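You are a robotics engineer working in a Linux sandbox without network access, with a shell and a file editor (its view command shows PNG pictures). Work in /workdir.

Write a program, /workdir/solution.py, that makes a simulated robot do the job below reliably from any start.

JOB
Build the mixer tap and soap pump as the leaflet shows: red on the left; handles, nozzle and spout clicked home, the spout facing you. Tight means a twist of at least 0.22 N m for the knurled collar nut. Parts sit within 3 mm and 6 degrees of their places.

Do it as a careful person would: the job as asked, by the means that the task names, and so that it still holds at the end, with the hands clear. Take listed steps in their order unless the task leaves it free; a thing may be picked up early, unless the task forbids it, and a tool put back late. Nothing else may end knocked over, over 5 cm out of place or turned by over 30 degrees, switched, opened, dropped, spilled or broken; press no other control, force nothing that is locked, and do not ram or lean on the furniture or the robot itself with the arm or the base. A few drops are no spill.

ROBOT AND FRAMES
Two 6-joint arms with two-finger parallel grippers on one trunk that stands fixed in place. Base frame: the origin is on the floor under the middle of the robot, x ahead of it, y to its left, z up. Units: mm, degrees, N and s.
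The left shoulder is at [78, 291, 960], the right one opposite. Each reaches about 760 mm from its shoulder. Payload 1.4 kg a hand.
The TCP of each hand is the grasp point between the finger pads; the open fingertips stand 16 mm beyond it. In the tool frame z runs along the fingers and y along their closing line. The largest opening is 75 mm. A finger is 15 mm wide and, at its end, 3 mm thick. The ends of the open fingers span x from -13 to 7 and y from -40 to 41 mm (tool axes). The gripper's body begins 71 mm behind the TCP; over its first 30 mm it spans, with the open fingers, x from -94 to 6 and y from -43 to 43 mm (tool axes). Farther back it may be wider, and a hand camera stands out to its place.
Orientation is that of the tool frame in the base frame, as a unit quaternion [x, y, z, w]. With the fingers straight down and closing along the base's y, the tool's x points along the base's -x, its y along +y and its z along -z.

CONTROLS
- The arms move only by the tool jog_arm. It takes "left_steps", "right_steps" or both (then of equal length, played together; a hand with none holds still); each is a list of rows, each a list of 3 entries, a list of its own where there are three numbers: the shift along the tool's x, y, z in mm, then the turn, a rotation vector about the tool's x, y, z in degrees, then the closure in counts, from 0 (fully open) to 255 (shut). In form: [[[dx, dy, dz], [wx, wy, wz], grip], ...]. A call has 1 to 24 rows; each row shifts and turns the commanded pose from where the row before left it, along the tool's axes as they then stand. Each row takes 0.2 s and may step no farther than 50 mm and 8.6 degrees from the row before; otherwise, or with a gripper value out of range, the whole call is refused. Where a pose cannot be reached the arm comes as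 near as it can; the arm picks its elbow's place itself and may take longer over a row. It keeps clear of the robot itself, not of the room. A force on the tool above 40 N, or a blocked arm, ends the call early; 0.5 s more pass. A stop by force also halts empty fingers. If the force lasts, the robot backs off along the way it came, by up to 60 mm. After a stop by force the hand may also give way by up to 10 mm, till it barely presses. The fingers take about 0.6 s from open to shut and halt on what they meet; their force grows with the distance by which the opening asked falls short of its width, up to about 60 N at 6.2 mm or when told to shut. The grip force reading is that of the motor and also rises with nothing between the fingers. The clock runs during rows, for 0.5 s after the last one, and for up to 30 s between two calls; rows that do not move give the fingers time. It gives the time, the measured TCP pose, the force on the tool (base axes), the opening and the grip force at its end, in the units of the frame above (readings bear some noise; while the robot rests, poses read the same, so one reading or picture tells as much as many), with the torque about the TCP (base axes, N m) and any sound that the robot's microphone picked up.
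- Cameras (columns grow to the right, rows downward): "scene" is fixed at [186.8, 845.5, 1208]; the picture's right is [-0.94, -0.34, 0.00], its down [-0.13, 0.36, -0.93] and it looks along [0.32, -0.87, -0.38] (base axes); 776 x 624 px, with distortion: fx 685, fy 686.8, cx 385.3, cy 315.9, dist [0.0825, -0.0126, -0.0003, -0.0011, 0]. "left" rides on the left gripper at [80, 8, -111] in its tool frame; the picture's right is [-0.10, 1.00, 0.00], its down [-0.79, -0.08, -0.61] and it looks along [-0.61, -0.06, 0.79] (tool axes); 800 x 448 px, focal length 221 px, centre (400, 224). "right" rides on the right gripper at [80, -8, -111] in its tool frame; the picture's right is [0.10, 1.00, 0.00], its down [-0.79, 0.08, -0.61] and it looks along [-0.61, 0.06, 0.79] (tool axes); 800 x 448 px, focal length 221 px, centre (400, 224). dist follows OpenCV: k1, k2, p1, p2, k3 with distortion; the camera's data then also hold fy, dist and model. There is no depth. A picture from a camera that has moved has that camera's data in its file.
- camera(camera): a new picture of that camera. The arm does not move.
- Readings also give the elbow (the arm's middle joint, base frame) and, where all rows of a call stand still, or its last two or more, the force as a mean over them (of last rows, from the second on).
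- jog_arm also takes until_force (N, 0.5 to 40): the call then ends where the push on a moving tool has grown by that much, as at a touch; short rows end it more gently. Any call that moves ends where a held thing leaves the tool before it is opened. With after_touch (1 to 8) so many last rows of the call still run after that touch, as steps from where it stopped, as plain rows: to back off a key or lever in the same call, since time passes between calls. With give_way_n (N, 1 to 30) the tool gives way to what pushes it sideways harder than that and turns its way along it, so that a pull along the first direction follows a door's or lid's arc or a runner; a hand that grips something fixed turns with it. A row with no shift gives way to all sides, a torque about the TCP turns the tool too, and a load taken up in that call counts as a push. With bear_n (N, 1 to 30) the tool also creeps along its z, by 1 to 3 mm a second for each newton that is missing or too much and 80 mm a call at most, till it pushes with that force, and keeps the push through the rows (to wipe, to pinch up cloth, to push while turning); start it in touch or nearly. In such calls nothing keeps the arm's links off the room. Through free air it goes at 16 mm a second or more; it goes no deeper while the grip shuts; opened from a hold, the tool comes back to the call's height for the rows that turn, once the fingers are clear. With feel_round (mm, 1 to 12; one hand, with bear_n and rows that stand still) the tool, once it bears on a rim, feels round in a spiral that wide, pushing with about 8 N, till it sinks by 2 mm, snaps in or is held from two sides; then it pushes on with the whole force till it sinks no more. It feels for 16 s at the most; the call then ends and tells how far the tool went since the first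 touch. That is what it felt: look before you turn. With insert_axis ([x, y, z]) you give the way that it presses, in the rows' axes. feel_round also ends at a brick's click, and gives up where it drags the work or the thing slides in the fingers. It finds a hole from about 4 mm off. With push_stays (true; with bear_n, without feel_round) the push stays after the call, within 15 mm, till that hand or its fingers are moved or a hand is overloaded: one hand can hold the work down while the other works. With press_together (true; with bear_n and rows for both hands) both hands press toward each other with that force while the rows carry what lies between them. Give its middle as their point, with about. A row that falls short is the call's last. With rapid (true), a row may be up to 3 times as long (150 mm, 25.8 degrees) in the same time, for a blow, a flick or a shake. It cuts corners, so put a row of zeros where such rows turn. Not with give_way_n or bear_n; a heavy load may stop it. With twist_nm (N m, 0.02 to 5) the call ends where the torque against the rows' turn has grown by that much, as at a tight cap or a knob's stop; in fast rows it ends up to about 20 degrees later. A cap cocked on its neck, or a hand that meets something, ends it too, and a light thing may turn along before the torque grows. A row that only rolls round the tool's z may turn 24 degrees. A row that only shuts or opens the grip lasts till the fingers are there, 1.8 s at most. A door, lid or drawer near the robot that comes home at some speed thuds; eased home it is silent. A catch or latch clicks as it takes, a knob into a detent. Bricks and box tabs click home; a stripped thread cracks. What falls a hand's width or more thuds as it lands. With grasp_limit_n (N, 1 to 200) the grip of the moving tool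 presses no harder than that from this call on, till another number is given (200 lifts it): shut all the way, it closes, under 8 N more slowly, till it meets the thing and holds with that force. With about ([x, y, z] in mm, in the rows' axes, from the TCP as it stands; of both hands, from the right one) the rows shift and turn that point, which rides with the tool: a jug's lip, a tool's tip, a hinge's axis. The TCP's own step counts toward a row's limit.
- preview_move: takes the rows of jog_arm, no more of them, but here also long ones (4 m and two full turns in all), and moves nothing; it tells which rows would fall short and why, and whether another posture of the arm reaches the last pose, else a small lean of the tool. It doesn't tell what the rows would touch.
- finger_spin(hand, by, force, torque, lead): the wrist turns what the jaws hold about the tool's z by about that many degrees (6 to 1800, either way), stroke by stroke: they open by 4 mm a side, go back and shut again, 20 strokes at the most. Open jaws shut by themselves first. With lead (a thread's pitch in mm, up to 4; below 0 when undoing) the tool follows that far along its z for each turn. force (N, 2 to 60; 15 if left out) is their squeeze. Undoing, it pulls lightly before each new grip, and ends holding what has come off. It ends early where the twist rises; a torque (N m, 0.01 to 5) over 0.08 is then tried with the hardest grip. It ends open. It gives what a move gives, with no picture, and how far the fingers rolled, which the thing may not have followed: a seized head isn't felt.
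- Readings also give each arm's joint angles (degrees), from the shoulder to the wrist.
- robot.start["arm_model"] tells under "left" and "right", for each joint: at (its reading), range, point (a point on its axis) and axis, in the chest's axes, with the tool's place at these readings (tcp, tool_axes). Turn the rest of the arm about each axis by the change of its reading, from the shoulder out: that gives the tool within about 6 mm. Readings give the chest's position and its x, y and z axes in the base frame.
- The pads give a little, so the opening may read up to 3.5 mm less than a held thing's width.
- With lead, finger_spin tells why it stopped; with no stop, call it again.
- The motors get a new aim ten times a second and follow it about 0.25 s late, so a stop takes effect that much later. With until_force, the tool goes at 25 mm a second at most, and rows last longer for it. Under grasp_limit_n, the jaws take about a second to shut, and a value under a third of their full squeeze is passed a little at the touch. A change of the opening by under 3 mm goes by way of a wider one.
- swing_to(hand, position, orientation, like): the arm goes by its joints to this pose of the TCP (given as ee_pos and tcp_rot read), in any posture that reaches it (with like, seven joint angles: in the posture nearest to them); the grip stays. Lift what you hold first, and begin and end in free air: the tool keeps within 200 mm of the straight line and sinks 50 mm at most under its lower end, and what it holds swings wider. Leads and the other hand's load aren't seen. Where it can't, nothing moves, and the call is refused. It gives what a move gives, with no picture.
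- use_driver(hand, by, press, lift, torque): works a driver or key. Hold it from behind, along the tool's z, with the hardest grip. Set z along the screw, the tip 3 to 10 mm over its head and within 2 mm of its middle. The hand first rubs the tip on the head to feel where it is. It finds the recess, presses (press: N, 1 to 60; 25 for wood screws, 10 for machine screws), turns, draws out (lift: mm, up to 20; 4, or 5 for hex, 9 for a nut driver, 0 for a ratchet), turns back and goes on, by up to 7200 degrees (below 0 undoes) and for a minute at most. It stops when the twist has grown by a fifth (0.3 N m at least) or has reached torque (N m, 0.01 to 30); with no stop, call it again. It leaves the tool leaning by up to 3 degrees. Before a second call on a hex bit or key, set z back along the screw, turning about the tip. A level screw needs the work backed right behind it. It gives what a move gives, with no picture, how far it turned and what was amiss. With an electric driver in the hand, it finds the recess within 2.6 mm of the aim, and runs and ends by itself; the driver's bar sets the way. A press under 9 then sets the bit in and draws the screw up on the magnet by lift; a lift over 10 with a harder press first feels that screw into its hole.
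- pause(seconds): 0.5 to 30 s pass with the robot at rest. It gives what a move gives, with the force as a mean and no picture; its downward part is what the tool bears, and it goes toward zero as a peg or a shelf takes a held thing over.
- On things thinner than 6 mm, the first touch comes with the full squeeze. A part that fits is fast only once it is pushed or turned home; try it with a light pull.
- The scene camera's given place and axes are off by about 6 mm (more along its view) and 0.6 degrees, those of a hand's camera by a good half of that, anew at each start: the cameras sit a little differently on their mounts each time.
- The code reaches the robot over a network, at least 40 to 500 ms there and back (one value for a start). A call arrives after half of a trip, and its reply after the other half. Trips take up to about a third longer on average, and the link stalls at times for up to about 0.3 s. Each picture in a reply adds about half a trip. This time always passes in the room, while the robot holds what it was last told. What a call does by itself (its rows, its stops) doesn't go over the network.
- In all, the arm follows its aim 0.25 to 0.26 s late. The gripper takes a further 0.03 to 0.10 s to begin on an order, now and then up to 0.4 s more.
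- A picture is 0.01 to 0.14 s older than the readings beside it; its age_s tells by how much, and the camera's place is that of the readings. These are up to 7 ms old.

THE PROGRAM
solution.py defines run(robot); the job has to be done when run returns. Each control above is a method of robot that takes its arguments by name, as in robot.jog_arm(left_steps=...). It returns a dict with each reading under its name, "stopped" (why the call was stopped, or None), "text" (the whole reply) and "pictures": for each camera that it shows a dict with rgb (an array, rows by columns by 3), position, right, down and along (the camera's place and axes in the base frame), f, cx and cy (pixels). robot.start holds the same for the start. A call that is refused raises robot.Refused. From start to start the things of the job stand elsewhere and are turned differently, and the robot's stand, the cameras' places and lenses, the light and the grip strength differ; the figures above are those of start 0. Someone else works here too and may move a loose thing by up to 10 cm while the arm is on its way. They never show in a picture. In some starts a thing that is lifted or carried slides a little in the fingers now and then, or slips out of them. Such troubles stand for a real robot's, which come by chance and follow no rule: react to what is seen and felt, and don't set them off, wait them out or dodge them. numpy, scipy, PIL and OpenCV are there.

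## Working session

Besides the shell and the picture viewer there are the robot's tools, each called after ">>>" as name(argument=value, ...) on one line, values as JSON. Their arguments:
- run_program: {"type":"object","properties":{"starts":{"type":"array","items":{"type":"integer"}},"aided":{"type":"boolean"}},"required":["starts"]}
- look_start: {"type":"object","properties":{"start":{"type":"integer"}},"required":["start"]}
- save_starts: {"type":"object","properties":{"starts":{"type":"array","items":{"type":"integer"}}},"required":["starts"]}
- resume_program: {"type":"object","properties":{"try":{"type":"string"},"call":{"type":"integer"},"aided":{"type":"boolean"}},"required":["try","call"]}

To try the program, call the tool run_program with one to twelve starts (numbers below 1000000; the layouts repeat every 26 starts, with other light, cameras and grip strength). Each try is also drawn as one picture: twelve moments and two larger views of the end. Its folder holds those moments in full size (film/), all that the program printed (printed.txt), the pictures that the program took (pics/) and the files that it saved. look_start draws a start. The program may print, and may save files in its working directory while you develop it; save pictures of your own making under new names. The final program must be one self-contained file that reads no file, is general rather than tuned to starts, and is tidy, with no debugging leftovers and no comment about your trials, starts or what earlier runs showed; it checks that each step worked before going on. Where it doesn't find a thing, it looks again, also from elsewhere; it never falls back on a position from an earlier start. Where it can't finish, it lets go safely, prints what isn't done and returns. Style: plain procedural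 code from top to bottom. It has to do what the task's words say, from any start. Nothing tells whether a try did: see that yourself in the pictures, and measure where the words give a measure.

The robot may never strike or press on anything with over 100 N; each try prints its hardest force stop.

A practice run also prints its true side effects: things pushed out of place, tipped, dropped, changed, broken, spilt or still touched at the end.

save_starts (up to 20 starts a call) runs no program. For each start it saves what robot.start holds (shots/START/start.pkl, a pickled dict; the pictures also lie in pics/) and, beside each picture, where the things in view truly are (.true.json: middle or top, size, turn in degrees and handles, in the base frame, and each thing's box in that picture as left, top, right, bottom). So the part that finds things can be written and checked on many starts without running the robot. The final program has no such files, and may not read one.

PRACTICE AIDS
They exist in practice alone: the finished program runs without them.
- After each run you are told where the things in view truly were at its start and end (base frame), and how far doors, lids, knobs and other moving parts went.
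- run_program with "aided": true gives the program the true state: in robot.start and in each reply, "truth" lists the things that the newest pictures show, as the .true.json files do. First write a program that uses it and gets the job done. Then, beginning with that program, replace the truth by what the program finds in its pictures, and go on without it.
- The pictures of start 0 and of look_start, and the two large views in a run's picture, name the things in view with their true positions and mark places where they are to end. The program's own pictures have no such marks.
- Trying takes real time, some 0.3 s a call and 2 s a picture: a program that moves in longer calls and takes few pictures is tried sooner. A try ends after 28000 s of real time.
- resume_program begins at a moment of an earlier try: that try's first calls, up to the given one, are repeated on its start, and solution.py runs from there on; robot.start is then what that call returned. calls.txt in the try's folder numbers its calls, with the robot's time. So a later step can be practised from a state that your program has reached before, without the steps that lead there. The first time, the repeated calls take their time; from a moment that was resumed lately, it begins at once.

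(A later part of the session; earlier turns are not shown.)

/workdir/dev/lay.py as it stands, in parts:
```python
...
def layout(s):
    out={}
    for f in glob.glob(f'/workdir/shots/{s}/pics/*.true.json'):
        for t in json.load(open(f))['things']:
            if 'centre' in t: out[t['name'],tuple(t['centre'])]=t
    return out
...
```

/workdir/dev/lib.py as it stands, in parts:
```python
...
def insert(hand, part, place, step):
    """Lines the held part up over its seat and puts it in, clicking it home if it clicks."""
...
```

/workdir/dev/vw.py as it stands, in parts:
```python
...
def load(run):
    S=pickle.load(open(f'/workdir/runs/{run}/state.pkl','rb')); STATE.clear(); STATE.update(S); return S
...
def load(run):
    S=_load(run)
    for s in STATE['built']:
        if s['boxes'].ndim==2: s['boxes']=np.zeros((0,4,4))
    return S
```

```bash
cd /workdir/dev; cat src/h_grips.py src/i_handle.py
```

```text
# ---------------------------------------------------------------- choosing grips
# The grips on a part are listed by hold, tilt and side. A table of values has -inf for those that will not do.

PAD, TILTS = np.array([0.5, 0, 14]), np.arange(-180, 180, 5)


def grips_of(part):
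    """The tool's poses in the part's frame for all grips, and their values as far as the part itself goes."""
    if part['kind'] not in STATE['grips']:
        poses = np.array([pose(axes=spin(Z, ANY)) @ pose((h['ahead'], 0, h['height']), aim(0, TILTS))[:, None] @ pose(-PAD)
                          for h in part['holds']])
        values, step = np.full(poses.shape[:3], -np.inf), part['period'] // 10
        for i, h in enumerate(part['holds']):
            balls, radii = hand_balls('left', h['width'] + 5)
            for side in h['sides'][h['sides'] < part['period']] // 10:
                gaps = distances(apply_each(poses[i, :, side], balls).reshape(-1, 3), part['shape'], 65.0)
                free = np.all(gaps.reshape(len(TILTS), -1) - radii > np.where(radii > 0, 4, 1.5), 1)
                values[i, free, side::step] = h['merit']
        STATE['grips'][part['kind']] = poses, values
    return STATE['grips'][part['kind']]


def wide(h):
    return min(75, h['width'] + h['play'])


def ease(hand, part, T, lift, among=True, margin=0.5):
    """How well the hand can work with each grip on the part at pose T, and a lift above it."""
    grips, values = grips_of(part)
    values, room = np.where(among, values, -np.inf), things(part)
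    for h, grips_here, values_here in zip(part['holds'], grips, values):
        listed = values_here > -np.inf
        poses = T @ grips_here[listed]
        slope = np.degrees(np.arcsin(np.abs(poses[:, 2, 1]).clip(0, 1)))
        tilt = np.degrees(np.arctan2(-poses[:, 2, 0], -poses[:, 2, 2]))
        off = np.abs(wrap(heading_of(poses[:, :3, 1]) - 90 - outward(hand, poses[:, :3, 3])))
        value = np.where((slope < 22) & (np.abs(tilt - 12.5) < 59) & (off < 110),
                         -np.abs(tilt - 30) / 4 - off / 15 - slope / 2, -np.inf)
        for up in (0, lift):
            if np.any(value > -np.inf):
                value[value > -np.inf] += np.where(reachable(hand, shifted(poses[value > -np.inf], Z * up), 33), 0, -np.inf)
        for up, rough in ((30, True), (3, False)):
            if np.any(value > -np.inf):
                balls, radii = hand_balls(hand, wide(h), rough)
                points = apply_each(poses[value > -np.inf], balls)
                gaps = distances(points.reshape(-1, 3) + Z * up, room, 65.0).reshape(len(points), -1) - radii
                over = points[..., 2] - radii - TABLE
                fingers = gaps[:, radii == 0].min(1)
                rest = np.minimum(gaps, over)[:, radii > 0].min(1)
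                free = (fingers > margin) & (rest > 4) & (over[:, radii == 0].min(1) > 1)
                value[value > -np.inf] += np.where(free, np.minimum(fingers, 8) / 2 + np.minimum(rest, 20) / 4, -np.inf)
        values_here[listed] += value
    return values


def folded(part, values):
    """For each grip, the best value among the grips that the part's symmetry makes alike."""
    step = part['period'] // 10
    return np.tile(values.reshape(*values.shape[:2], -1, step).max(2), 36 // step)


def best_grip(part, starts, ends, T):
    """The grip that is best in both hands' tables for two poses: value, hand, grip and the part's second pose."""
    totals = {hand: starts[hand] + folded(part, ends[hand]) for hand in SIDE}
    hand = max(SIDE, key=lambda h: totals[h].max())
    grip = np.unravel_index(totals[hand].argmax(), totals[hand].shape)
    turns = np.arange(0, 360, part['period'])
    by = turns[np.argmax(ends[hand][grip[:2]][(grip[2] + turns // 10) % 36])]
    return totals[hand].max(), hand, grip, T @ pose(axes=turn(Z * by))


def free_spots(part):
    """Some places on the table in front of the deck, those with the most room first."""
    spots = grid(np.arange(-195, -109, 21), np.arange(-200, 251, 25), [TABLE])
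    values = np.minimum(distances(spots + Z * 10, things(part)), 90) - np.abs(spots[:, 1]) / 10 - np.abs(spots[:, 0] + 160) / 10
    for _ in range(9):
        spot = spots[values.argmax()]
        values[np.linalg.norm(spots - spot, axis=1) < 55] = -np.inf
        yield spot


def stopovers(part):
    """Batches of places at which to let go of the part, with the poses that it then falls into; upright ones first."""
    if part['in_hole'] and part['kind'] == 'spout':
        yield [[(T, T) for T in part['pose'] @ pose(axes=spin(Z, np.arange(-150, 151, 10)))]]
    spots = list(free_spots(part))
    for axes, slack in part['rests']:
        for lean in [lean for lean in (0, 10, 20, 30, 40, 60, 75, 85) if lean <= slack]:
            ways = [Y] if not lean else [Y, -Y, X, -X] if part['period'] == 360 else [Y, -Y] if axes[2, 2] < 0.999 else [Y]
            yield [[(resting(part, turn(Z * yaw) @ turn(way * lean) @ axes, spot), resting(part, turn(Z * yaw) @ axes, spot))
                    for way in ways for yaw in yaws_of(part, turn(way * lean) @ axes, 30)] for spot in spots]


def has_room(part, T):
    """Whether the part is clear of other things at a pose, or all the way round to it if it stays in its hole."""
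    if np.linalg.norm(T[:3, 3] - part['pose'][:3, 3]) < 1 and part['in_hole']:
        points = np.vstack([cloud for way in between(part['pose'], T, 9, 10) for cloud in clouds_at(part, way)])
        return distances(points[points[:, 2] > 20], things(part)).min() > 14
    points = np.vstack(clouds_at(part, T))
    return distances(points, things(part)).min() > 14 and points[:, 0].min() > -240


def relay(part, starts, ends=None):
    """The best move to a stopover from which the part can go on: hand, grip and pose; or None."""
    usable = {hand: folded(part, starts[hand]) > -np.inf for hand in SIDE}
    for batches in stopovers(part):
        best = (-np.inf,)
        for count, batch in enumerate(batches):
            for T, fallen in batch:
                value, *step = best_grip(part, starts, {h: ease(h, part, T, 30, usable[h]) for h in SIDE}, T)
                if value + 30 > best[0] and has_room(part, T):
                    if ends:
                        among = {h: fallen[2, 2] < 0.999 or folded(part, ends[h]) > -np.inf for h in SIDE}
                        there = {h: ease(h, part, fallen, part['lift'] + 15, among[h]) for h in SIDE}
                        choice = max(np.sum(folded(part, there[h]).max((0, 2)) > -np.inf) for h in SIDE)
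                        value += max(best_grip(part, there, ends, T)[0], choice - 150)
                    best = max(best, (value, *step), key=lambda option: option[0])
            if best[0] > 35 - 12 * count:
                break
        if best[0] > -np.inf:
            return best[1:]


def plan(part, goal, lift, whim):
    """The next move of a part on its way to a goal: the hand, its grip, where to put it and whether that is the goal.

    Whim is how much chance goes into the choice, so that a failed move is not simply repeated.
    """
    final = np.zeros(grips_of(part)[1].shape, bool)
    final[0, (TILTS >= 15) & (TILTS <= part['steepest'])] = True
    ends = {hand: ease(hand, part, goal, lift, final) for hand in SIDE}
    for margin in (3, 0.5):
        starts = {hand: ease(hand, part, part['pose'], part['lift'] + 15, margin=margin)
                  + whim * STATE['chance'].random(final.shape) for hand in SIDE}
        value, *step = best_grip(part, starts, ends, goal)
        if value > -np.inf:
            return *step, True
        step = relay(part, starts, ends) if max(starts[hand].max() for hand in SIDE) > -np.inf else None
        if step:
            return *step, False
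    forget(part, middle_of(part))
    raise Unfinished(f"the {part['kind']} cannot be gripped where it lies")


# ---------------------------------------------------------------- picking and putting down

def crossing(sights, expected):
    """The point nearest to some lines of sight, each given by two points, and to the expected one, above all in height."""
    normal = np.diag([0.01, 0.01, 0.17])
    right = normal @ expected
    for weight, (eye, point) in zip(range(1, 9), sights):
        across = weight * (np.eye(3) - np.outer(unit(point - eye), unit(point - eye)))
        normal, right = normal + across, right + across @ point
    return np.linalg.solve(normal, right)


def overlook(hand, T, width):
    """A pose over a grip from which the hand's camera looks steeply down on the part."""
    room, mount, ahead, options = obstacles(hand), STATE[hand]['mount'], unit(np.cross(T[:3, 1], Z)), []
    points = apply(T, PAD) + grid([-14, 14], [-14, 14], [-20, 0])
    for up, by, lean in grid([125, 100, 75, 50], np.arange(-60, 51, 10), [0, 10, 20, 30]):
        over = shifted(T, Z * up + ahead * by) @ pose(axes=turn(Y * lean * np.sign(-T[2, 0])))
        sight = unit(points.mean(0) - (over @ mount)[:3, 3])
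        inside = np.min(MIDDLE - np.abs(project(over @ mount, points) - MIDDLE))
        options.append((np.degrees(np.arcsin(-sight[2])) - up / 5 - lean / 2 + 2 * min(inside - 30, 0), over))
    for _, over in sorted(options, key=lambda option: -option[0]):
        if reachable(hand, over) and clearance(hand, [over], width, room) > 12:
            return over
    return shifted(T, Z * 45)


def approach(hand, part, grip):
    """Brings the open fingers just over a grip on the part, finding it anew on the way."""
    part.update(hold=part['holds'][grip[0]], grip=grip)
    grip, width = grips_of(part)[0][grip], wide(part['hold'])
    go_home(OTHER[hand])
    travel(hand, overlook(hand, part['pose'] @ grip, width), width, grip=closure(width), still=2)
    sights, point = [], apply(grip, PAD)
    expected = apply(part['pose'], point)
    for span in (4 if part['in_hole'] else 11, 4):
        if sights:
            travel(hand, shifted(part['pose'] @ grip, Z * 50))
            settle(hand, shifted(part['pose'] @ grip, Z * 28))
        view = look(hand)
        T = locate(view, part, span)
        sights.append((view['camera'][:3, 3], apply(T, point)))
        part['pose'] = shifted(T, crossing(sights, expected) - apply(T, point))


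def holding(hand, part):
    return abs(opening(hand) + 1.5 - part['hold']['width']) < 3


def grasp(hand, part):
    """Goes down on the part and shuts the fingers on it, a little higher if they met a wider section."""
    grip, width = grips_of(part)[0][part['grip']], part['hold']['width']
    for up in (0, 4):
        goal = shifted(part['pose'] @ grip, Z * up)
        for least in (0, 2):
            if np.linalg.norm(gap(goal, tool(hand))[3:]) > least:
                move(hand, goal @ inv(tool(hand)) @ commanded(hand), mm=12, still=2)
            if np.linalg.norm(push_of(hand)) > 6:
                break
        for force in (7, 25, 200):
            jog(hand, [], grip=255, still=2, grasp_limit_n=force)
        if holding(hand, part):
            part['held'] = inv(tool(hand)) @ shifted(part['pose'], Z * up)
            part['held'][1, 3] -= apply(part['held'], apply(grip, PAD))[1]
            forget(part, middle_of(part))
            STATE[hand]['load'] = part
            return
        wider = opening(hand) > width
        jog(hand, [], grip=closure(wide(part['hold'])), still=3)
        if not wider:
            break
    move(hand, shifted(commanded(hand), Z * 40), mm=12)
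    forget(part, middle_of(part))
    raise Unfinished(f"the fingers missed the {part['kind']}")


def lift_out(hand, part):
    """Lifts the gripped part free, first moving it sideways if something overhangs it."""
    T, room, load, width = tool(hand), things(), load_points(hand), opening(hand)

    def spare(shift, heights):
        return clearance(hand, [shifted(T, shift + Z * up) for up in heights], width, room, load)

    shift, heights = np.zeros(3), np.arange(5, 96, 10)
    if not part['in_hole'] and spare(shift, heights) < 4:
        shifts = grid(*[np.arange(-24, 25, 4)] * 2, [0])
        shift = max(shifts, key=lambda s: min(spare(s, heights), 6) + min(spare(s / 2, [5]), 0) - np.linalg.norm(s) / 20)
        move(hand, shifted(commanded(hand), Z * 4), shifted(commanded(hand), shift + Z * 4), mm=5, still=1)
    up = next((up for up in range(part['lift'], 110, 8) if spare(shift, [up]) > 9), 110)
    while tool(hand)[2, 3] < T[2, 3] + up - 5 and holding(hand, part) and not STATE['reply']['stopped']:
        rest = T[2, 3] + up - tool(hand)[2, 3]
        move(hand, shifted(commanded(hand), Z * rest), mm=12)
    check_held(hand, part)


def check_held(hand, part):
    if not holding(hand, part):
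        raise Unfinished(f"the {part['kind']} slipped out of the fingers")


def carry(hand, part, T):
    travel(hand, T @ inv(part['held']))
    check_held(hand, part)


def push_of(hand):
    return np.array(STATE['reply'].get(hand + '_mean force', STATE['reply'][hand + '_force']))


def lower(hand, depth, limit, step=6):
    """Lowers the tool step by step by a depth, or until it pushes too hard or a click sounds. Gives what is left."""
    floor, sounds = tool(hand)[2, 3] - depth, len(STATE['sounds'])
    for count in range(18):
        left = tool(hand)[2, 3] - floor
        if left < 0.8 or len(STATE['sounds']) > sounds:
            break
        touching = count < 2 or push_of(hand)[2] > 3
        move(hand, shifted(commanded(hand), -Z * min(min(step, 3.5) if touching else step, left + 0.3)), mm=2, still=2)
        if push_of(hand)[2] > limit or STATE['reply']['stopped']:
            break
    return tool(hand)[2, 3] - floor


def release(hand, rise=30):
    """Takes the push off, opens the fingers and rises."""
    if push_of(hand)[2] > 3:
        move(hand, shifted(commanded(hand), Z * push_of(hand)[2] / 3), still=1)
    STATE[hand]['load'] = None
    jog(hand, [], grip=closure(opening(hand) + 14), still=3)
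    move(hand, shifted(commanded(hand), Z * rise), mm=12, still=2)


def set_down(hand, part, place):
    """Puts the part on the table. It has to be found again unless it was stood upright."""
    carry(hand, part, shifted(place, Z * 25))
    move(hand, shifted(place, Z * 5) @ inv(part['held']), mm=10, still=2)
    check_held(hand, part)
    lower(hand, 14, 3)
    T = tool(hand) @ part['held']
    part.update(pose=pose(np.r_[T[:2, 3], TABLE], turn(Z * heading_of(T[:3, 0]))), in_hole=False)
    release(hand, 30 if place[2, 2] > 0.999 else 50)
    STATE['hint'] = apply(T, part['middle'])
    if place[2, 2] > 0.999:
        STATE['loose'].append(part)


def arc(T, point, start, end):
    return [swung(T, point, angle) for angle in np.linspace(start, end, int(abs(end - start) / 8.2) + 2)[1:]]


def swivel(hand, part, place):
    """Turns the gripped part in its hole."""
    T, axis, by = commanded(hand), apply(tool(hand), PAD), gap(part['pose'], place)[2]
    before = tool(hand)
    jog(hand, [shifted(T, Z * 4)] + arc(shifted(T, Z * 4), axis, 0, by) + [swung(T, axis, by)], still=2)
    check_held(hand, part)
    by = heading_of(tool(hand)[:3, 1]) - heading_of(before[:3, 1])
    part['pose'] = swung(part['pose'], part['pose'][:3, 3], by)
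    release(hand)
    STATE['loose'].append(part)


def let_go(hand):
    """After a mishap, empties a hand: what it still holds is put on the table."""
    part = STATE[hand]['load']
    if part is None:
        return
    jog(hand, [], still=3)
    STATE['hint'] = tool(hand)[:3, 3]
    if holding(hand, part):
        go_home(OTHER[hand])
        lift_out(hand, dict(part, lift=10, in_hole=True))
        starts = {h: np.full(grips_of(part)[1].shape, -np.inf) for h in SIDE}
        starts[hand][part['grip']] = 0
        step = relay(dict(part, in_hole=False), starts)
        if step:
            return set_down(hand, part, step[2])
    release(hand)


# ---------------------------------------------------------------- fitting a part

def views_of_seat(hand, cover):
    """Pictures by a hand and by the one that watches it, with the cameras' poses corrected by the tap."""
    own, side, T = look(hand), look(OTHER[hand]), tool(hand)
    near = np.sign(apply(inv(T), side['camera'][:3, 3])[1])
    clouds = [apply(T, cloud) for cloud in [BODY] + finger_clouds(near, opening(hand))]
    side = masked(side, side['mask'] | silhouette(side['camera'], *clouds))
    for view in (own, side):
        sight_tap(view, cover)
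    return [masked(own, own['body']), side]


def measure_held(hand, part, trust):
    """Finds how the part sits in the fingers from both hands' pictures, trusting small changes so far. Gives its pose."""
    views, cover = views_of_seat(hand, body_of(part, tool(hand) @ part['held'])), assembly()
    T = views[0]['camera'] @ inv(STATE[hand]['mount'])
    guess, frame = T @ part['held'], pose(apply(T, PAD), turn(Z * (heading_of(T[:3, 1]) - 90)))
    span, start, turning = np.arange(-7, 7.1), guess, part['period'] > 10
    slides = grid([0], span * min(2, 70 / part['hold']['height']), [0], span, [0], span)
    for sixes in [slides] + [grid([0], [0], np.arange(-24, 25, 1.5), [0], [0], [0])] * (part['period'] == 360):
        motions = motions_in(frame, sixes)
        scores = sum(sweep(view, body_of(part, start), motions, 1, 1.5, cover) for view in views)
        start = motions[np.argmax(scores - 0.003 * np.linalg.norm(sixes, axis=1))] @ start
    found = refine(views, part['shape'], start, frame, [1, 6, 6 if turning else 0.01, 5, 1, 5], (3, 2.5, 2, 2),
                   cover, 1.0, expected=guess)[0]
    change = gap(guess, found)
    say('   held', gap(frame, found @ inv(guess) @ frame), np.round([match(view, body_of(part, found), cover) for view in views], 2), 'at', found[:3, 3], found[:2, 2] * 57.3)  #D
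    STATE.setdefault('fits', []).append(dict(kind=part['kind'], pose=found, views=[(v['call'], v['camera']) for v in views]))  #D
    found = guess @ nudge(change * (trust if np.abs(change).max() < 2.5 else 1))
    part['held'] = inv(T) @ found
    return found


def line_up(hand, part, goal):
    """Steers the held part to a goal by what both cameras see. Gives its pose."""
    settle(hand, shifted(goal, Z * 7) @ inv(part['held']))
    for count in range(8):
        check_held(hand, part)
        now = measure_held(hand, part, 1 / min(count + 1, 3))
        miss = gap(goal, now)
        say('   miss', miss)  #D
        if np.abs(miss).max() > 30:
            raise Unfinished(f"the {part['kind']} sits askew in the fingers")
        slack = 1 + count / 8
        if np.all(np.abs([np.hypot(*miss[3:5]) / 0.42, np.hypot(*miss[:2]), miss[5] / 3]) < slack) and count:
            if part['period'] == 10 or abs(miss[2]) < 1.5 * slack:
                break
        if count < 7:
            settle(hand, now @ nudge((1 if count < 2 else 0.7) * gap(now, goal)) @ inv(now) @ commanded(hand))
    return now


def insert(hand, part, place, step):
    """Lines the held part up over its seat and puts it in, clicking it home if it clicks."""
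    goal = pose(np.r_[place[:2, 3], step['mouth'] + 4], place[:3, :3])
    carry(hand, part, shifted(goal, Z * 17))
    watch(OTHER[hand], goal[:3, 3] + Z * 10, np.array([cloud.mean(0) for cloud in clouds_at(part, goal)]))
    for offset in (Z * 0, Z * 0, X * 0.8, -X * 0.8, Y * 0.8, -Y * 0.8):
        now = line_up(hand, part, shifted(goal, offset))
        top, STATE['sounds'] = commanded(hand), []
        left = lower(hand, now[2, 3] - place[2, 3], 8)
        if step['clicks'] and left < 7.5 and not STATE['sounds']:
            left = lower(hand, left + 4, 20, 2.5) - 4
        say('   BASE', round(place[2, 3] + left, 1), STATE['sounds'])  #D
        check_held(hand, part)
        if STATE['sounds'][-1:] == ['snap'] if step['clicks'] else left < 4:
            return release(hand)
        move(hand, top, mm=6, still=1)
    raise Unfinished(f"the {part['kind']} did not go in")


def seen_at(hand, part, T):
    """How far above a pose in the tap both cameras see the part, and how clearly."""
    views, rises = views_of_seat(hand, body_of(part, T)), np.arange(-2, 13)
    scores = [np.mean([match(view, body_of(part, shifted(T, Z * rise)), assembly()) for view in views]) for rise in rises]
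    say('   seen', part['kind'], rises[np.argmax(scores)], np.round(scores, 2))  #D
    return rises[np.argmax(scores)], max(scores)


def twist(hand, axis):
    """The torque on the tool about the upright through a point."""
    return STATE['reply'][hand + '_moment'][2] + np.cross(tool(hand)[:3, 3] - axis, push_of(hand))[2] / 1000


def tighten(seat):
    """Screws a nut that sits on its thread down to its seat, stroke by stroke, and pulls it tight."""
    hand = 'left' if seat[1] > 0 else 'right'
    middle = outward(hand, seat)

    def regrip(height, angle, force):
        T = pose(seat + Z * (height + 10.3), aim(middle, 30)) @ pose(-PAD)
        now = wrap(heading_of(commanded(hand)[:3, 1]) - 90 - middle)
        jog(hand, [commanded(hand)] + arc(T, seat, now, angle), grip=closure(55))
        for limit in sorted({25, force}):
            jog(hand, [], grip=255, still=2, grasp_limit_n=limit)
        if abs(opening(hand) - 41) > 3:
            raise Unfinished('the nut is not on its thread')
        return T

    go_home(OTHER[hand])
    over = pose(seat + Z * 16.3, aim(middle + 55, 30)) @ pose(-PAD)
    travel(hand, shifted(over, Z * 45), 58, grip=closure(58), still=1)
    move(hand, over, mm=12, still=1)
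    for stroke in range(24):
        height = max(0, 6 - 0.5 * stroke)
        T = regrip(height, 60, 25)
        if jog(hand, arc(T, seat, 60, -60), twist_nm=0.12)['stopped'] or stroke > 13:
            regrip(height, 25, 200)
            peak = 0
            for _ in range(20):
                jog(hand, [swung(commanded(hand), seat, -3)], still=1)
                peak = max(peak, twist(hand, seat))
                if peak > 0.5:
                    break
            say('   TWIST', stroke, round(peak, 2))  #D
            if peak > 0.4:
                jog(hand, [swung(commanded(hand), seat, 2)], still=1)
                release(hand, 45)
                return hand
    raise Unfinished('the nut did not get tight')
```

```bash
cd /workdir/dev; cat main.py; cat lay.py sim0.py xlib.py vw.py q4.py; ls /workdir /workdir/runs 2>/dev/null | head -80
```

```text
# ---------------------------------------------------------------- the job

def step_of(name, y, seat, mouth, yaw=0, clicks=False):
    """A step of the leaflet: the part, its seat, and the height at which it first meets the tap."""
    return dict(name=name, kind=name.split()[-1], seat=pose((0, y, seat), turn(Z * yaw)), mouth=mouth, clicks=clicks,
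                colour={'red': 1, 'blue': -1}.get(name.split()[0], 0))


STEPS = [step_of('soap pump flange', -170, -22.6, 0), step_of('spout bush', 0, 36.2, 62.2),
         step_of('red cartridge', 75, 36, 61.4), step_of('blue cartridge', -75, 36, 61.4),
         step_of('left collar nut', 75, 57, 87), step_of('right collar nut', -75, 57, 87),
         step_of('trim ring', 0, 62.2, 71.2), step_of('left shroud', 75, 50, 87), step_of('right shroud', -75, 50, 87),
         step_of('soap pump', -170, -30.6, 21.4), step_of('soap nozzle', -170, 37.5, 48.4, 180, True),
         step_of('red handle', 75, 76, 87, 0, True), step_of('blue handle', -75, 76, 87, 0, True),
         step_of('spout', 0, 33.5, 75.3, 180, True)]
NUT_DOWN = 52


def preferred(step):
    """Of the loose parts of the step's kind, the one of its colour, or else the one on its side."""
    return max(loose(step['kind']), key=lambda part: step['colour'] * part['tint'] if step['colour']
               else step['seat'][1, 3] * part['pose'][1, 3])


def choose(step, brought):
    """The part for a step, searched for if need be: also in its seat, if it has been brought there."""
    rises = np.arange(0, step['mouth'] - step['seat'][2, 3] + 2, 2.0)
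    yaws = yaws_of(KINDS[step['kind']], np.eye(3), 15)
    sixes = grid([0], [0], yaws, [0], [0], rises)
    search([step['kind']], seat=step['seat'] @ nudge(sixes) if brought else None)
    if lacking(step['kind']):
        raise Unfinished(f"a {step['kind']} was not found")
    parts = loose(step['kind'])
    if step['colour'] and len(parts) > 1 and abs(parts[0]['tint'] - parts[1]['tint']) < 0.1:
        for part in parts:
            view = look_at(middle_of(part))
            if view:
                locate(view, part, 11)
    return preferred(step)


def fit(step):
    """Brings a part to its seat, by way of the table if need be, and starts over after a mishap. Gives it."""
    mishaps, brought = [], False
    for _ in range(16):
        try:
            part = choose(step, brought)
            hand, grip, place, final = plan(part, step['seat'], step['mouth'] - step['seat'][2, 3] + 25, 3 * len(mishaps))
            say('PLAN', step['name'], hand, final, part['pose'][:3, 3], '->', place[:3, 3], 'hold', grip[0], 'tilt', TILTS[grip[1]], 'headings', [round(heading_of((T @ grips_of(part)[0][grip])[:3, 1]) - 90) for T in (part['pose'], place)], 'lean %.0f' % np.degrees(np.arccos(np.clip(place[2, 2], -1, 1))))  #D
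            approach(hand, part, grip)
            if step['colour'] and preferred(step) is not part:
                continue
            in_place = part['in_hole'] and not final and np.linalg.norm((place - part['pose'])[:2, 3]) < 20
            grasp(hand, part)
            if in_place:
                swivel(hand, part, place)
                continue
            lift_out(hand, part)
            if not final:
                set_down(hand, part, place)
                continue
            brought = True
            insert(hand, part, place, step)
            if seen_at(hand, part, step['seat'])[1] < 0.12:
                STATE['hint'] = step['seat'][:3, 3]
                raise Unfinished(f"the {step['name']} is not in its seat")
            return dict(part, pose=step['seat'])
        except Unfinished as mishap:
            say('MISHAP', mishap, STATE.get('calls'))  #D
            mishaps.append(mishap)
            if len(mishaps) > 7 or sum('not found' in str(earlier) for earlier in mishaps) > 1:
                raise
            empty_hands()
    raise Unfinished(f"the {step['name']} could not be brought to its seat")


def empty_hands():
    """Frees both hands, also where a part slips or the way is barred while it is being put down."""
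    for hand in SIDE:
        for _ in range(3):
            try:
                let_go(hand)
            except Unfinished:
                continue
        if STATE[hand]['load']:
            release(hand)


def get_bearings():
    """Learns the errors of both arms and finds the rack and the parts."""
    views = []
    for hand in SIDE:
        move(hand, home(hand))
    STATE['tag'] = 'cal'  #D
    for hand in SIDE:
        views.append(calibrate(hand))
        note_cast(views[-1])
    STATE['tag'] = 'survey'  #D
    views = search(['rack'], views[0][1:] + views[1][1:], tumbled=False)
    if lacking('rack'):
        raise Unfinished('the rack was not found')
    search(list(KINDS), views, tumbled=False)


def run(robot):
    set_up(robot)
    to_do = list(STEPS)
    try:
        get_bearings()
        mark('bearings')  #D
        while to_do:
            say('STEP', to_do[0]['name']); STATE['tag'] = to_do[0]['name']  #D
            part = fit(to_do[0])
            if part['kind'] == 'nut':
                part['pose'] = pose(np.r_[part['pose'][:2, 3], NUT_DOWN])
                tighten(part['pose'][:3, 3])
            STATE['built'].append(part)
            mark(to_do[0]['name'].replace(' ', '_'))  #D
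            to_do.pop(0)
        print('The mixer tap and the soap pump are built.')
    except (Unfinished, robot.Refused) as problem:
        say('FAILED', problem)  #D
        print(f'Stopped: {problem}. Not done:', ', '.join(step['name'] for step in to_do))
        empty_hands()
    finally:  #D
        dump()  #D
    for hand in SIDE:
        try:
            go_home(hand)
        except Unfinished:
            move(hand, shifted(commanded(hand), Z * 60))
import json,glob,numpy as np
def layout(s):
    out={}
    for f in glob.glob(f'/workdir/shots/{s}/pics/*.true.json'):
        for t in json.load(open(f))['things']:
            if 'centre' in t: out[t['name'],tuple(t['centre'])]=t
    return out
if __name__=='__main__':
    for s in range(26):
        L=layout(s); oy=[t['centre'][1]+290 for t in L.values() if t['name']=='soap pump flange'][0]
        f=lambda n:[(int(t['centre'][0]-540),int(t['centre'][1]-oy),int((t['yaw']+45)%90-45)) for t in L.values() if t['name']==n]
        print(s,'blue',f('blue cross handle'),'red',f('red cross handle'),'shr',[x[:2] for x in f('valve shroud')],'noz',[(int(t['centre'][0]-540),int(t['centre'][1]-oy),int(t['yaw']-90)) for t in L.values() if t['name']=='soap nozzle'],len(L), sorted({k[0] for k in L if 'leaf' in k[0]}))
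from vw import *
from lay import layout
import xl
def fake(s):
    L=layout(s); xl.STATE=STATE
    r=pickle.load(open(f'/workdir/shots/{s}/start.pkl','rb'))
    set_up(type('R',(),dict(start=r))()); xl.from_truth(L)
    for h in SIDE: STATE[h]['foot']=shifted(STATE[h]['stand'],-xl.O)


O = np.array([540, 15, 795.])
def from_truth(truth):
    for k, t in truth.items():
        if k[0] == 'soap pump flange': O[1] = t['centre'][1] + 290
    for k, t in truth.items():
        kind = k[0].split()[-1]
        c = np.array(t['centre']) - O; c[2] = t['foot_top_z'][0] - O[2]; yaw = t['yaw'] - 90
        if kind == 'nozzle': c = c - turn(Z * yaw) @ X * 21.5
        if kind in KINDS and kind != 'spout':
            name = k[0].split()[0] + ' ' + kind if kind in ('cartridge', 'handle') else kind
            while name in STATE['loose']: name += '2'
            STATE['loose'][name] = dict(KINDS[kind], kind=kind, name=name, floor=c[2] + {'flange': 22.8, 'pump': 52.6}.get(kind, 0), pose=pose(c, turn(Z * yaw)))
    STATE['loose']['rack'] = dict(shape=RACK, pose=pose((-100, -290, TABLE)))
    STATE['loose']['spout'] = dict(KINDS['spout'], kind='spout', name='spout', floor=-14, pose=pose((-24, -292, -59), turn(Z * -40)))


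def step(name, xy, seat, mouth, yaw=0, let=True):
    part = STATE['loose'][name]; STATE['tag'] = name; say('STEP', name)
    goal = pose((*xy, seat), turn(Z * yaw))
    hand, place = fetch(part, shifted(goal, Z * 3), mouth - seat + 25)
    now = bring(hand, part, place, mouth); tell(part['kind']); STATE['part'] = part; STATE['now'] = now; mark(name.replace(' ', '_'))
    left = lower(hand, now[2, 3] - seat); say('   BASE', round(seat + left, 1)); tell(part['kind'])
    part['pose'] = pose((*xy, seat), place[:3, :3])
    if let:
        ease_off(hand); release(hand, part); look(hand); tell(part['kind'])
        STATE['built'].append(placed(part['shape'], goal)); mark(name.replace(' ', '_') + '_done')
    return hand, part


SURVEY = {'left': [(-130, 200, 150, 0, 15), (0, 230, 130, -10, 30), (-150, 40, 150, 30, 15), (-20, 330, 130, -45, 30)],
          'right': [(-130, -330, 180, 0, 15), (-60, -430, 120, -10, 20), (-160, -130, 150, -30, 15), (-150, -420, 140, 40, 15)]}
def start_aided(robot):
    set_up(robot)
    truth = {}
    def collect(r):
        for t in r.get('truth', []):
            if 'centre' in t: truth[t['name'], tuple(t['centre'])] = t
    collect(robot.start)
    for h in SIDE: park(h)
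    for h in SIDE:
        STATE['tag'] = 'cal'; calibrate(h); collect(STATE['reply']); STATE['tag'] = 'survey'
        move(h, shifted(tool(h), Z * 70 - X * 110))
        for x, y, z, heading, tilt in SURVEY[h]:
            T = pose((x, y, z), aim(heading, tilt))
            if reachable(h, T): move(h, T, still=2); look(h); collect(STATE['reply'])
        park(h)
    from_truth(truth); STATE['truth'] = truth; mark('calibrated')


def tell(name):
    for t in STATE['reply'].get('truth', []):
        if name in t['name'] and 'centre' in t and min(np.hypot(*(np.array(t['centre']) - O - tool(h)[:3, 3])[:2]) for h in SIDE) < 90: say('      TRUTH', t['name'], np.array(t['centre']) - O, 'tilt', t.get('tilt'), 'yaw', t.get('yaw'), np.array(t['foot_top_z']) - O[2])
from lib import *
def load(run):
    S=pickle.load(open(f'/workdir/runs/{run}/state.pkl','rb')); STATE.clear(); STATE.update(S); return S
def rgb_of(v): return cv2.imdecode(v['png'],1)
def view_of(v): return make_view(v['hand'],dict(v['picture'],rgb=rgb_of(v)),v['width'])
def virtual(rgb,cam,P,half,px=500,gam=.7):
    """upright virtual camera looking at P; half = half field in mm. returns image and projector"""
    e=cam[:3,3]; z=unit(P-e); x=unit(np.cross(z,Z)); y=np.cross(z,x); f=px/2/half*np.linalg.norm(P-e)
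    g=(grid(np.arange(px),np.arange(px))-(px-1)/2)/f
    uv=project(cam,e+100*(z+g[:,1:]*x+g[:,:1]*y)).reshape(px,px,2).astype(np.float32)
    im=cv2.remap((255*(rgb/255.)**gam).astype(np.uint8),uv[...,0],uv[...,1],cv2.INTER_CUBIC)[...,::-1].copy()
    def pr(Q):
        q=(np.asarray(Q,float)-e)@np.c_[x,y,z]; return q[...,:2]/q[...,2:]*f+(px-1)/2
    return im,pr
def dots(im,uv,c=(255,255,0),r=1):
    for u in uv: cv2.circle(im,tuple(np.round(u*16).astype(int)),int(16*r),c,-1,cv2.LINE_AA,4)
def sheet(ims,cols,out='/workdir/pics/a.png'):
    ims=list(ims)
    while len(ims)%cols: ims.append(np.zeros_like(ims[0]))
    cv2.imwrite(out,np.vstack([np.hstack(ims[i:i+cols]) for i in range(0,len(ims),cols)]))
def label(im,s,y=15): cv2.putText(im,str(s),(4,y),0,.5,(0,255,255),1,cv2.LINE_AA); return im
O=np.array([540,15,796.])
_load=load
def load(run):
    S=_load(run)
    for s in STATE['built']:
        if s['boxes'].ndim==2: s['boxes']=np.zeros((0,4,4))
    return S
import sys,time
from vw import *
import vw
def truth_parts(S):
    T=S['truth']; oy=[t['centre'][1]+290 for k,t in T.items() if k[0]=='soap pump flange'][0]; O=np.array([540,oy,795.])
    return [(k[0].split()[-1],k[0].split()[0],np.array(t['centre'])-O,t['yaw']-90) for k,t in T.items() if k[0].split()[-1] in KINDS]
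if __name__=='__main__':
  for run in sys.argv[1:]:
    S=vw._load(run); STATE['loose']=[]; STATE['built']=[]; tp=truth_parts(S)
    t0=time.time()
    V=[view_of(v) for v in S['views'] if v['tag']=='cal' and v['hand']=='right'][1:]
    clouds=clouds_of(things()); W=[screened(v,MAT,clouds) for v in V]
    for cells in spots_on(MAT,W):
        if len(cells)>700:
            for sc,p in identify(W,cells,['rack'],False): print(run,'rack',len(cells),round(sc,2),p['pose'][:3,3],round(heading_of(p['pose'][:3,0]),1),round(time.time()-t0,1))
    R=pose((-100,-290,TABLE)); STATE['loose']=[new_part('rack',R)]+[new_part(k,R@pose(KINDS[k]['berth'],turn(Z*-40))) for k in ('flange','pump','spout')]
    t0=time.time()
    V=[view_of(v) for v in S['views'] if v['tag']=='survey']
    clouds=clouds_of(things()); W=[screened(v,MAT,clouds) for v in V]; sp=spots_on(MAT,W); print('  spots',len(sp),round(time.time()-t0,1))
    for cells in sp:
        m=cells.mean(0); near=min(tp,key=lambda t:np.linalg.norm((t[2]-m)[:2])); d=np.linalg.norm((near[2]-m)[:2])
        if len(cells)>900: print('   big',m,len(cells)); continue
        f=sorted(identify(W,cells,[k for k in KINDS if k not in('rack','flange','pump','spout')],False),key=lambda f:-f[0])
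        if not f: continue
        P=f[0][1]['pose']; c=P[:3,3]+(P[:3,0]*21.5 if f[0][1]['kind']=='nozzle' else 0)
        print('  ',m[:2].round(),len(cells),'TRUE',near[0] if d<30 else '-', ' '.join('%s %.2f'%(p['kind'],s) for s,p in f[:3]), '|err',(c-near[2])[:2].round(1) if d<30 else '', round(wrap(heading_of(P[:3,0])-near[3],f[0][1]['period'])) if f[0][1]['period']>10 and d<30 else '')
    print('  time',round(time.time()-t0,1))
/workdir:
dev
pics
runs
shots
solution.py
start0

/workdir/runs:
002_start1
004_start0
005_start0
005_start3
005_start9
006_start1
006_start25
006_start9
007_start0
007_start9
008_start0
009_start0
010_start0
011_start0
012_start0
013_start0
014_start0
015_start0
016_start0
017_start1
017_start3
017_start9
018_start1
018_start9
019_start1
020_start1
021_start10
021_start11
021_start12
021_start13
021_start2
021_start4
021_start5
021_start6
021_start7
021_start8
022_start10
022_start2
022_start4
022_start6
022_start7
023_start10
023_start7
```

```bash
cd /workdir/dev; python3 - <<'E'
import pickle
r=pickle.load(open('/workdir/shots/0/start.pkl','rb'))
print({k:v for k,v in r.items() if k not in('pictures','arm_model','text')})
S=pickle.load(open('/workdir/runs/023_start7/state.pkl','rb'))
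print(S.keys()); print(S['reply'])
print(S['left']['errors'],S['right']['errors'],S['left']['mount'],S['left']['foot'])
E
python3 lay.py | cut -c1-260; python3 - <<'E'
import sys; sys.path.insert(0,'/workdir/dev')
from lay import layout
for k,t in layout(3).items(): print(k,t.get('yaw'),t.get('foot_top_z'))
E
```

```text
{'stopped': None, 'time_s': 0.0, 'left_ee_pos': [297.5, 152.7, 1016.2], 'left_tcp_rot': [0.001, 1.0, 0.0, 0.001], 'left_force': [-0.2, 0.6, 0.2], 'left_moment': [0.02, -0.02, 0.03], 'left_gripper_width': 75.0, 'left_finger_force': 0.0, 'left_joint angles': [27.7, 10.4, 0.0, 84.9, 84.6, 90.0, 27.5], 'left_elbow': [120.0, 269.0, 1222.7], 'right_ee_pos': [258.0, -86.8, 1016.1], 'right_tcp_rot': [-0.002, 1.0, 0.002, -0.001], 'right_force': [0.7, -0.1, 0.2], 'right_moment': [0.01, 0.0, -0.01], 'right_gripper_width': 74.9, 'right_finger_force': 0.1, 'right_joint angles': [41.2, 11.6, 0.0, 83.5, 84.8, 89.8, 41.0], 'right_elbow': [115.8, -251.1, 1216.7], 'chest position': [0.1, 0.1, 960.1], 'chest axes': [[1.0, 0.0, 0.0], [0.0, 1.0, 0.0], [0.0, 0.0, 1.0]]}
dict_keys(['reply', 'built', 'loose', 'left', 'right', 'calls', 'log', 'tag', 'views', 'truth', 'fits', 'part', 'now', 'start_truth'])
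{'stopped': None, 'text': "time_s: 348.0\nleft_ee_pos: [635.6, 89.2, 955.7]\nleft_tcp_rot: [0.337, 0.837, -0.174, 0.394]\nleft_force: [0.0, 0.2, 0.7]\nleft_mean force: [-0.31, -0.1, 0.19]\nleft_moment: [0.0, 0.0, 0.03]\nleft_gripper_width: 0.0\nleft_finger_force: 34.6\nleft_joint angles: [15.2, 48.6, 0.0, 52.9, 31.8, 66.7, -18.5]\nleft_elbow: [270.9, 241.5, 1134.1]\nright_ee_pos: [534.3, -148.8, 880.1]\nright_tcp_rot: [0.288, 0.925, -0.059, 0.24]\nright_force: [0.1, 0.7, -0.2]\nright_mean force: [0.08, 0.22, -0.73]\nright_moment: [0.01, -0.03, 0.01]\nright_gripper_width: 36.9\nright_finger_force: 0.0\nright_joint angles: [21.3, 42.1, 0.0, 70.5, 49.0, 112.3, 52.2]\nright_elbow: [242.8, -230.9, 1155.4]\nright joints allow a turn about the tool's z of: [60.0, -170.0]\nchest position: [-0.0, 0.1, 960.1]\nchest axes: [[1.0, 0.0, 0.0], [0.0, 1.0, 0.0], [0.0, 0.0, 1.0]]", 'time_s': 348.0, 'left_ee_pos': [635.6, 89.2, 955.7], 'left_tcp_rot': [0.337, 0.837, -0.174, 0.394], 'left_force': [0.0, 0.2, 0.7], 'left_mean force': [-0.31, -0.1, 0.19], 'left_moment': [0.0, 0.0, 0.03], 'left_gripper_width': 0.0, 'left_finger_force': 34.6, 'left_joint angles': [15.2, 48.6, 0.0, 52.9, 31.8, 66.7, -18.5], 'left_elbow': [270.9, 241.5, 1134.1], 'right_ee_pos': [534.3, -148.8, 880.1], 'right_tcp_rot': [0.288, 0.925, -0.059, 0.24], 'right_force': [0.1, 0.7, -0.2], 'right_mean force': [0.08, 0.22, -0.73], 'right_moment': [0.01, -0.03, 0.01], 'right_gripper_width': 36.9, 'right_finger_force': 0.0, 'right_joint angles': [21.3, 42.1, 0.0, 70.5, 49.0, 112.3, 52.2], 'right_elbow': [242.8, -230.9, 1155.4], "right joints allow a turn about the tool's z of": [60.0, -170.0], 'chest position': [-0.0, 0.1, 960.1], 'chest axes': [[1.0, 0.0, 0.0], [0.0, 1.0, 0.0], [0.0, 0.0, 1.0]], 'truth': [{'name': 'red tap cartridge',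 'centre': [396.0, 209.0, 755.0], 'size': [24.0, 24.0, 51.0], 'yaw': -108.0, 'tilt': 0, 'foot_top_z': [730.0, 781.0]}, {'name': 'valve shroud', 'centre': [571.0, 337.0, 742.0], 'size': [49.0, 49.0, 25.0], 'yaw': -64.0, 'tilt': 0, 'foot_top_z': [730.0, 755.0]}, {'name': 'blue tap cartridge', 'centre': [340.0, 134.0, 755.0], 'size': [24.0, 24.0, 51.0], 'yaw': -61.0, 'tilt': 0, 'foot_top_z': [730.0, 781.0]}, {'name': 'valve shroud', 'centre': [490.0, 176.0, 742.0], 'size': [49.0, 49.0, 25.0], 'yaw': -91.0, 'tilt': 0, 'foot_top_z': [730.0, 755.0]}, {'name': 'spout bush', 'centre': [410.0, -358.0, 747.0], 'size': [34.0, 34.0, 35.0], 'yaw': -63.0, 'tilt': 0, 'foot_top_z': [730.0, 765.0]}, {'name': 'spout trim ring', 'centre': [428.0, -425.0, 736.0], 'size': [42.0, 42.0, 13.0], 'yaw': -74.0, 'tilt': 0, 'foot_top_z': [730.0, 743.0]}, {'name': 'soap pump flange', 'centre': [541.0, -154.0, 795.0], 'size': [40.0, 40.0, 44.0], 'yaw': -81.0, 'tilt': 0, 'foot_top_z': [773.0, 817.0]}, {'name': 'soap pump', 'centre': [540.0, -154.0, 805.0], 'size': [25.0, 25.0, 79.0], 'yaw': -80.0, 'tilt': 0, 'foot_top_z': [765.0, 844.0]}, {'name': 'knurled collar nut', 'centre': [426.0, 281.0, 737.0], 'size': [42.0, 42.0, 14.0], 'yaw': -103.0, 'tilt': 0, 'foot_top_z': [730.0, 744.0]}, {'name': 'red cross handle', 'centre': [676.0, 327.0, 744.0], 'size': [66.0, 66.0, 28.0], 'yaw': -37.0, 'tilt': 0, 'foot_top_z': [730.0, 757.0]}, {'name': 'knurled collar nut', 'centre': [410.0, 143.0, 737.0], 'size': [42.0, 42.0, 14.0], 'yaw': -82.0, 'tilt': 0, 'foot_top_z': [730.0, 744.0]}, {'name': 'blue cross handle', 'centre': [588.0, 212.0, 744.0], 'size': [66.0, 66.0, 28.0], 'yaw': -39.0, 'tilt': 0, 'foot_top_z': [730.0, 757.0]}, {'name': 'swivel spout', 'centre': [559.0, -312.0, 842.0], 'size': [25.0, 134.0, 216.0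], 'yaw': 51.0, 'tilt': 2, 'foot_top_z': [731.0, 952.0]}, {'name': 'soap nozzle', 'centre': [519.0, -154.0, 845.0], 'size': [25.0, 68.0, 24.0], 'yaw': -90.0, 'tilt': 0, 'foot_top_z': [833.0, 857.0]}, {'name': 'leaflet', 'centre': [771.0, -10.0, 943.0], 'size': [420.0, 193.0, 265.0], 'yaw': -90.0, 'tilt': 0, 'foot_top_z': [810.0, 1075.0]}, {'name': 'leaflet', 'centre': [964.0, -130.0, 923.0], 'size': [420.0, 193.0, 265.0], 'yaw': 90.0, 'tilt': 0, 'foot_top_z': [790.0, 1055.0]}]}
[ -0.08643785   0.71048319  -0.33970692  -0.61642817   4.02536637
   1.60290859   0.04634274  -0.12958412  -3.21735111 -10.65284483
   5.03236114  -1.26124441   0.02846279  -0.01807577  -0.05026208
   0.27375162   0.18503931  -1.07220751] [ 4.91343437e-02  5.16356758e-01  8.25191252e-01  1.19892312e+00
 -1.81937545e+00 -8.97551494e-01  1.39462798e-02 -3.02367484e-01
  1.78901326e+00  1.87728955e+01  1.06481797e+01  9.81276510e+00
  1.33566355e-02 -6.58867042e-02  1.46861439e-02 -3.77520476e-01
  9.13920409e-03 -9.06990165e-01] [[-9.77837385e-02 -7.87365276e-01 -6.08682399e-01  7.60833875e+01]
 [ 9.95200682e-01 -7.96564980e-02 -5.68370020e-02  5.98689473e+00]
 [-3.73402656e-03 -6.11318873e-01  7.91375570e-01 -1.07626855e+02]
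 [ 0.00000000e+00  0.00000000e+00  0.00000000e+00  1.00000000e+00]] [[ 9.99214244e-01 -3.96345138e-02  0.00000000e+00 -4.74075974e+02]
 [ 3.96345138e-02  9.99214244e-01  0.00000000e+00  2.78025247e+02]
 [ 0.00000000e+00  0.00000000e+00  1.00000000e+00  1.71107785e+02]
 [ 0.00000000e+00  0.00000000e+00  0.00000000e+00  1.00000000e+00]]
0 blue [(106, 84, 28)] red [(168, 253, -38)] shr [(60, 240), (-21, 231)] noz [(-51, -423, -8)] 14 []
1 blue [(84, 159, -36)] red [(143, 262, 13)] shr [(-53, 306), (-73, 191)] noz [(28, -452, 17)] 14 []
2 blue [(101, 89, -33)] red [(59, 291, 12)] shr [(-64, 291), (-143, 81)] noz [(-27, -409, -10)] 14 []
3 blue [] red [(93, 300, 27)] shr [(-17, 295), (-51, 177)] noz [(45, -440, -23)] 13 []
4 blue [] red [(147, 303, 15)] shr [(-39, 284), (-77, 182)] noz [(11, -433, -6)] 13 []
5 blue [] red [(169, 267, 28)] shr [(22, 325), (-31, 151)] noz [(3, -431, -7)] 13 []
6 blue [] red [(118, 320, 18)] shr [(-40, 292), (-20, 193)] noz [(62, -445, -22)] 13 []
7 blue [(48, 197, -39)] red [(136, 312, -37)] shr [(31, 322), (-50, 161)] noz [(48, -423, -25)] 14 []
8 blue [] red [(155, 249, 21)] shr [(27, 207), (-54, 172)] noz [(10, -437, -17)] 13 []
9 blue [(104, 190, -41)] red [(32, 290, 10)] shr [(-60, 266), (3, 176)] noz [(-24, -428, -18)] 14 []
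10 blue [(73, 191, -19)] red [(35, 299, 15)] shr [(-182, 152), (-36, 195)] noz [(51, -435, -40)] 16 []
11 blue [] red [(105, 313, 42)] shr [(-9, 315), (-26, 162)] noz [(-10, -423, 6)] 13 []
12 blue [(62, 193, 32)] red [(127, 309, -25)] shr [(-39, 269), (-42, 160)] noz [(-41, -450, 4)] 14 []
13 blue [(42, 175, -17)] red [(59, 312, 24)] shr [(-51, 332), (-52, 209)] noz [(6, -431, -36)] 16 []
14 blue [(38, 182, -40)] red [(102, 302, 38)] shr [(0, 329), (-68, 215)] noz [(64, -410, -20)] 14 []
15 blue [(50, 192, 44)] red [(48, 329, -41)] shr [(-52, 267), (-44, 190)] noz [(51, -452, -13)] 14 []
16 blue [(47, 202, -44)] red [(169, 265, 4)] shr [(-22, 320), (-124, 78)] noz [(-34, -418, 15)] 14 []
17 blue [] red [(82, 307, 22)] shr [(-28, 280), (-128, 85)] noz [(-28, -440, -33)] 13 []
18 blue [(106, 143, -23)] red [(106, 314, -39)] shr [(-56, 230)] noz [(81, -406, 0)] 13 []
19 blue [(46, 183, -36)] red [(170, 298, 32)] shr [(-43, 288), (-57, 189)] noz [(-30, -453, -22)] 14 []
20 blue [] red [(91, 305, 12)] shr [(-130, 315), (-40, 179)] noz [(42, -439, -33)] 13 []
21 blue [] red [(60, 296, -44)] shr [(-52, 309), (-74, 188)] noz [(71, -437, 25)] 13 []
22 blue [(83, 173, 21)] red [(93, 290, -38)] shr [(-45, 304), (-12, 217)] noz [(-102, -378, 10)] 14 []
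23 blue [(85, 175, 29)] red [(105, 331, -45)] shr [(-65, 298), (-82, 161)] noz [(67, -437, 6)] 14 []
24 blue [] red [(49, 295, -34)] shr [(-45, 283), (-113, 156)] noz [(28, -446, -6)] 13 []
25 blue [(-97, 63, 37)] red [(112, 287, 14)] shr [(14, 334), (-70, 176)] noz [(-7, -440, 22)] 14 []
('red tap cartridge', (344.0, 313.0, 755.0)) -74.0 [730.0, 781.0]
('valve shroud', (523.0, 310.0, 742.0)) -95.0 [730.0, 755.0]
('blue tap cartridge', (386.0, 145.0, 755.0)) -93.0 [730.0, 781.0]
('valve shroud', (489.0, 192.0, 742.0)) -83.0 [730.0, 755.0]
('spout bush', (367.0, -376.0, 747.0)) -72.0 [730.0, 765.0]
('spout trim ring', (438.0, -380.0, 736.0)) -95.0 [730.0, 743.0]
('soap pump flange', (370.0, -275.0, 760.0)) -90.0 [738.0, 782.0]
('soap pump', (440.0, -275.0, 778.0)) -90.0 [738.0, 817.0]
('knurled collar nut', (411.0, 340.0, 737.0)) -77.0 [730.0, 744.0]
('red cross handle', (633.0, 315.0, 744.0)) -63.0 [730.0, 757.0]
('knurled collar nut', (416.0, 211.0, 737.0)) -106.0 [730.0, 744.0]
('swivel spout', (559.0, -313.0, 842.0)) 50.0 [731.0, 952.0]
('soap nozzle', (585.0, -425.0, 742.0)) 67.0 [730.0, 754.0]
```

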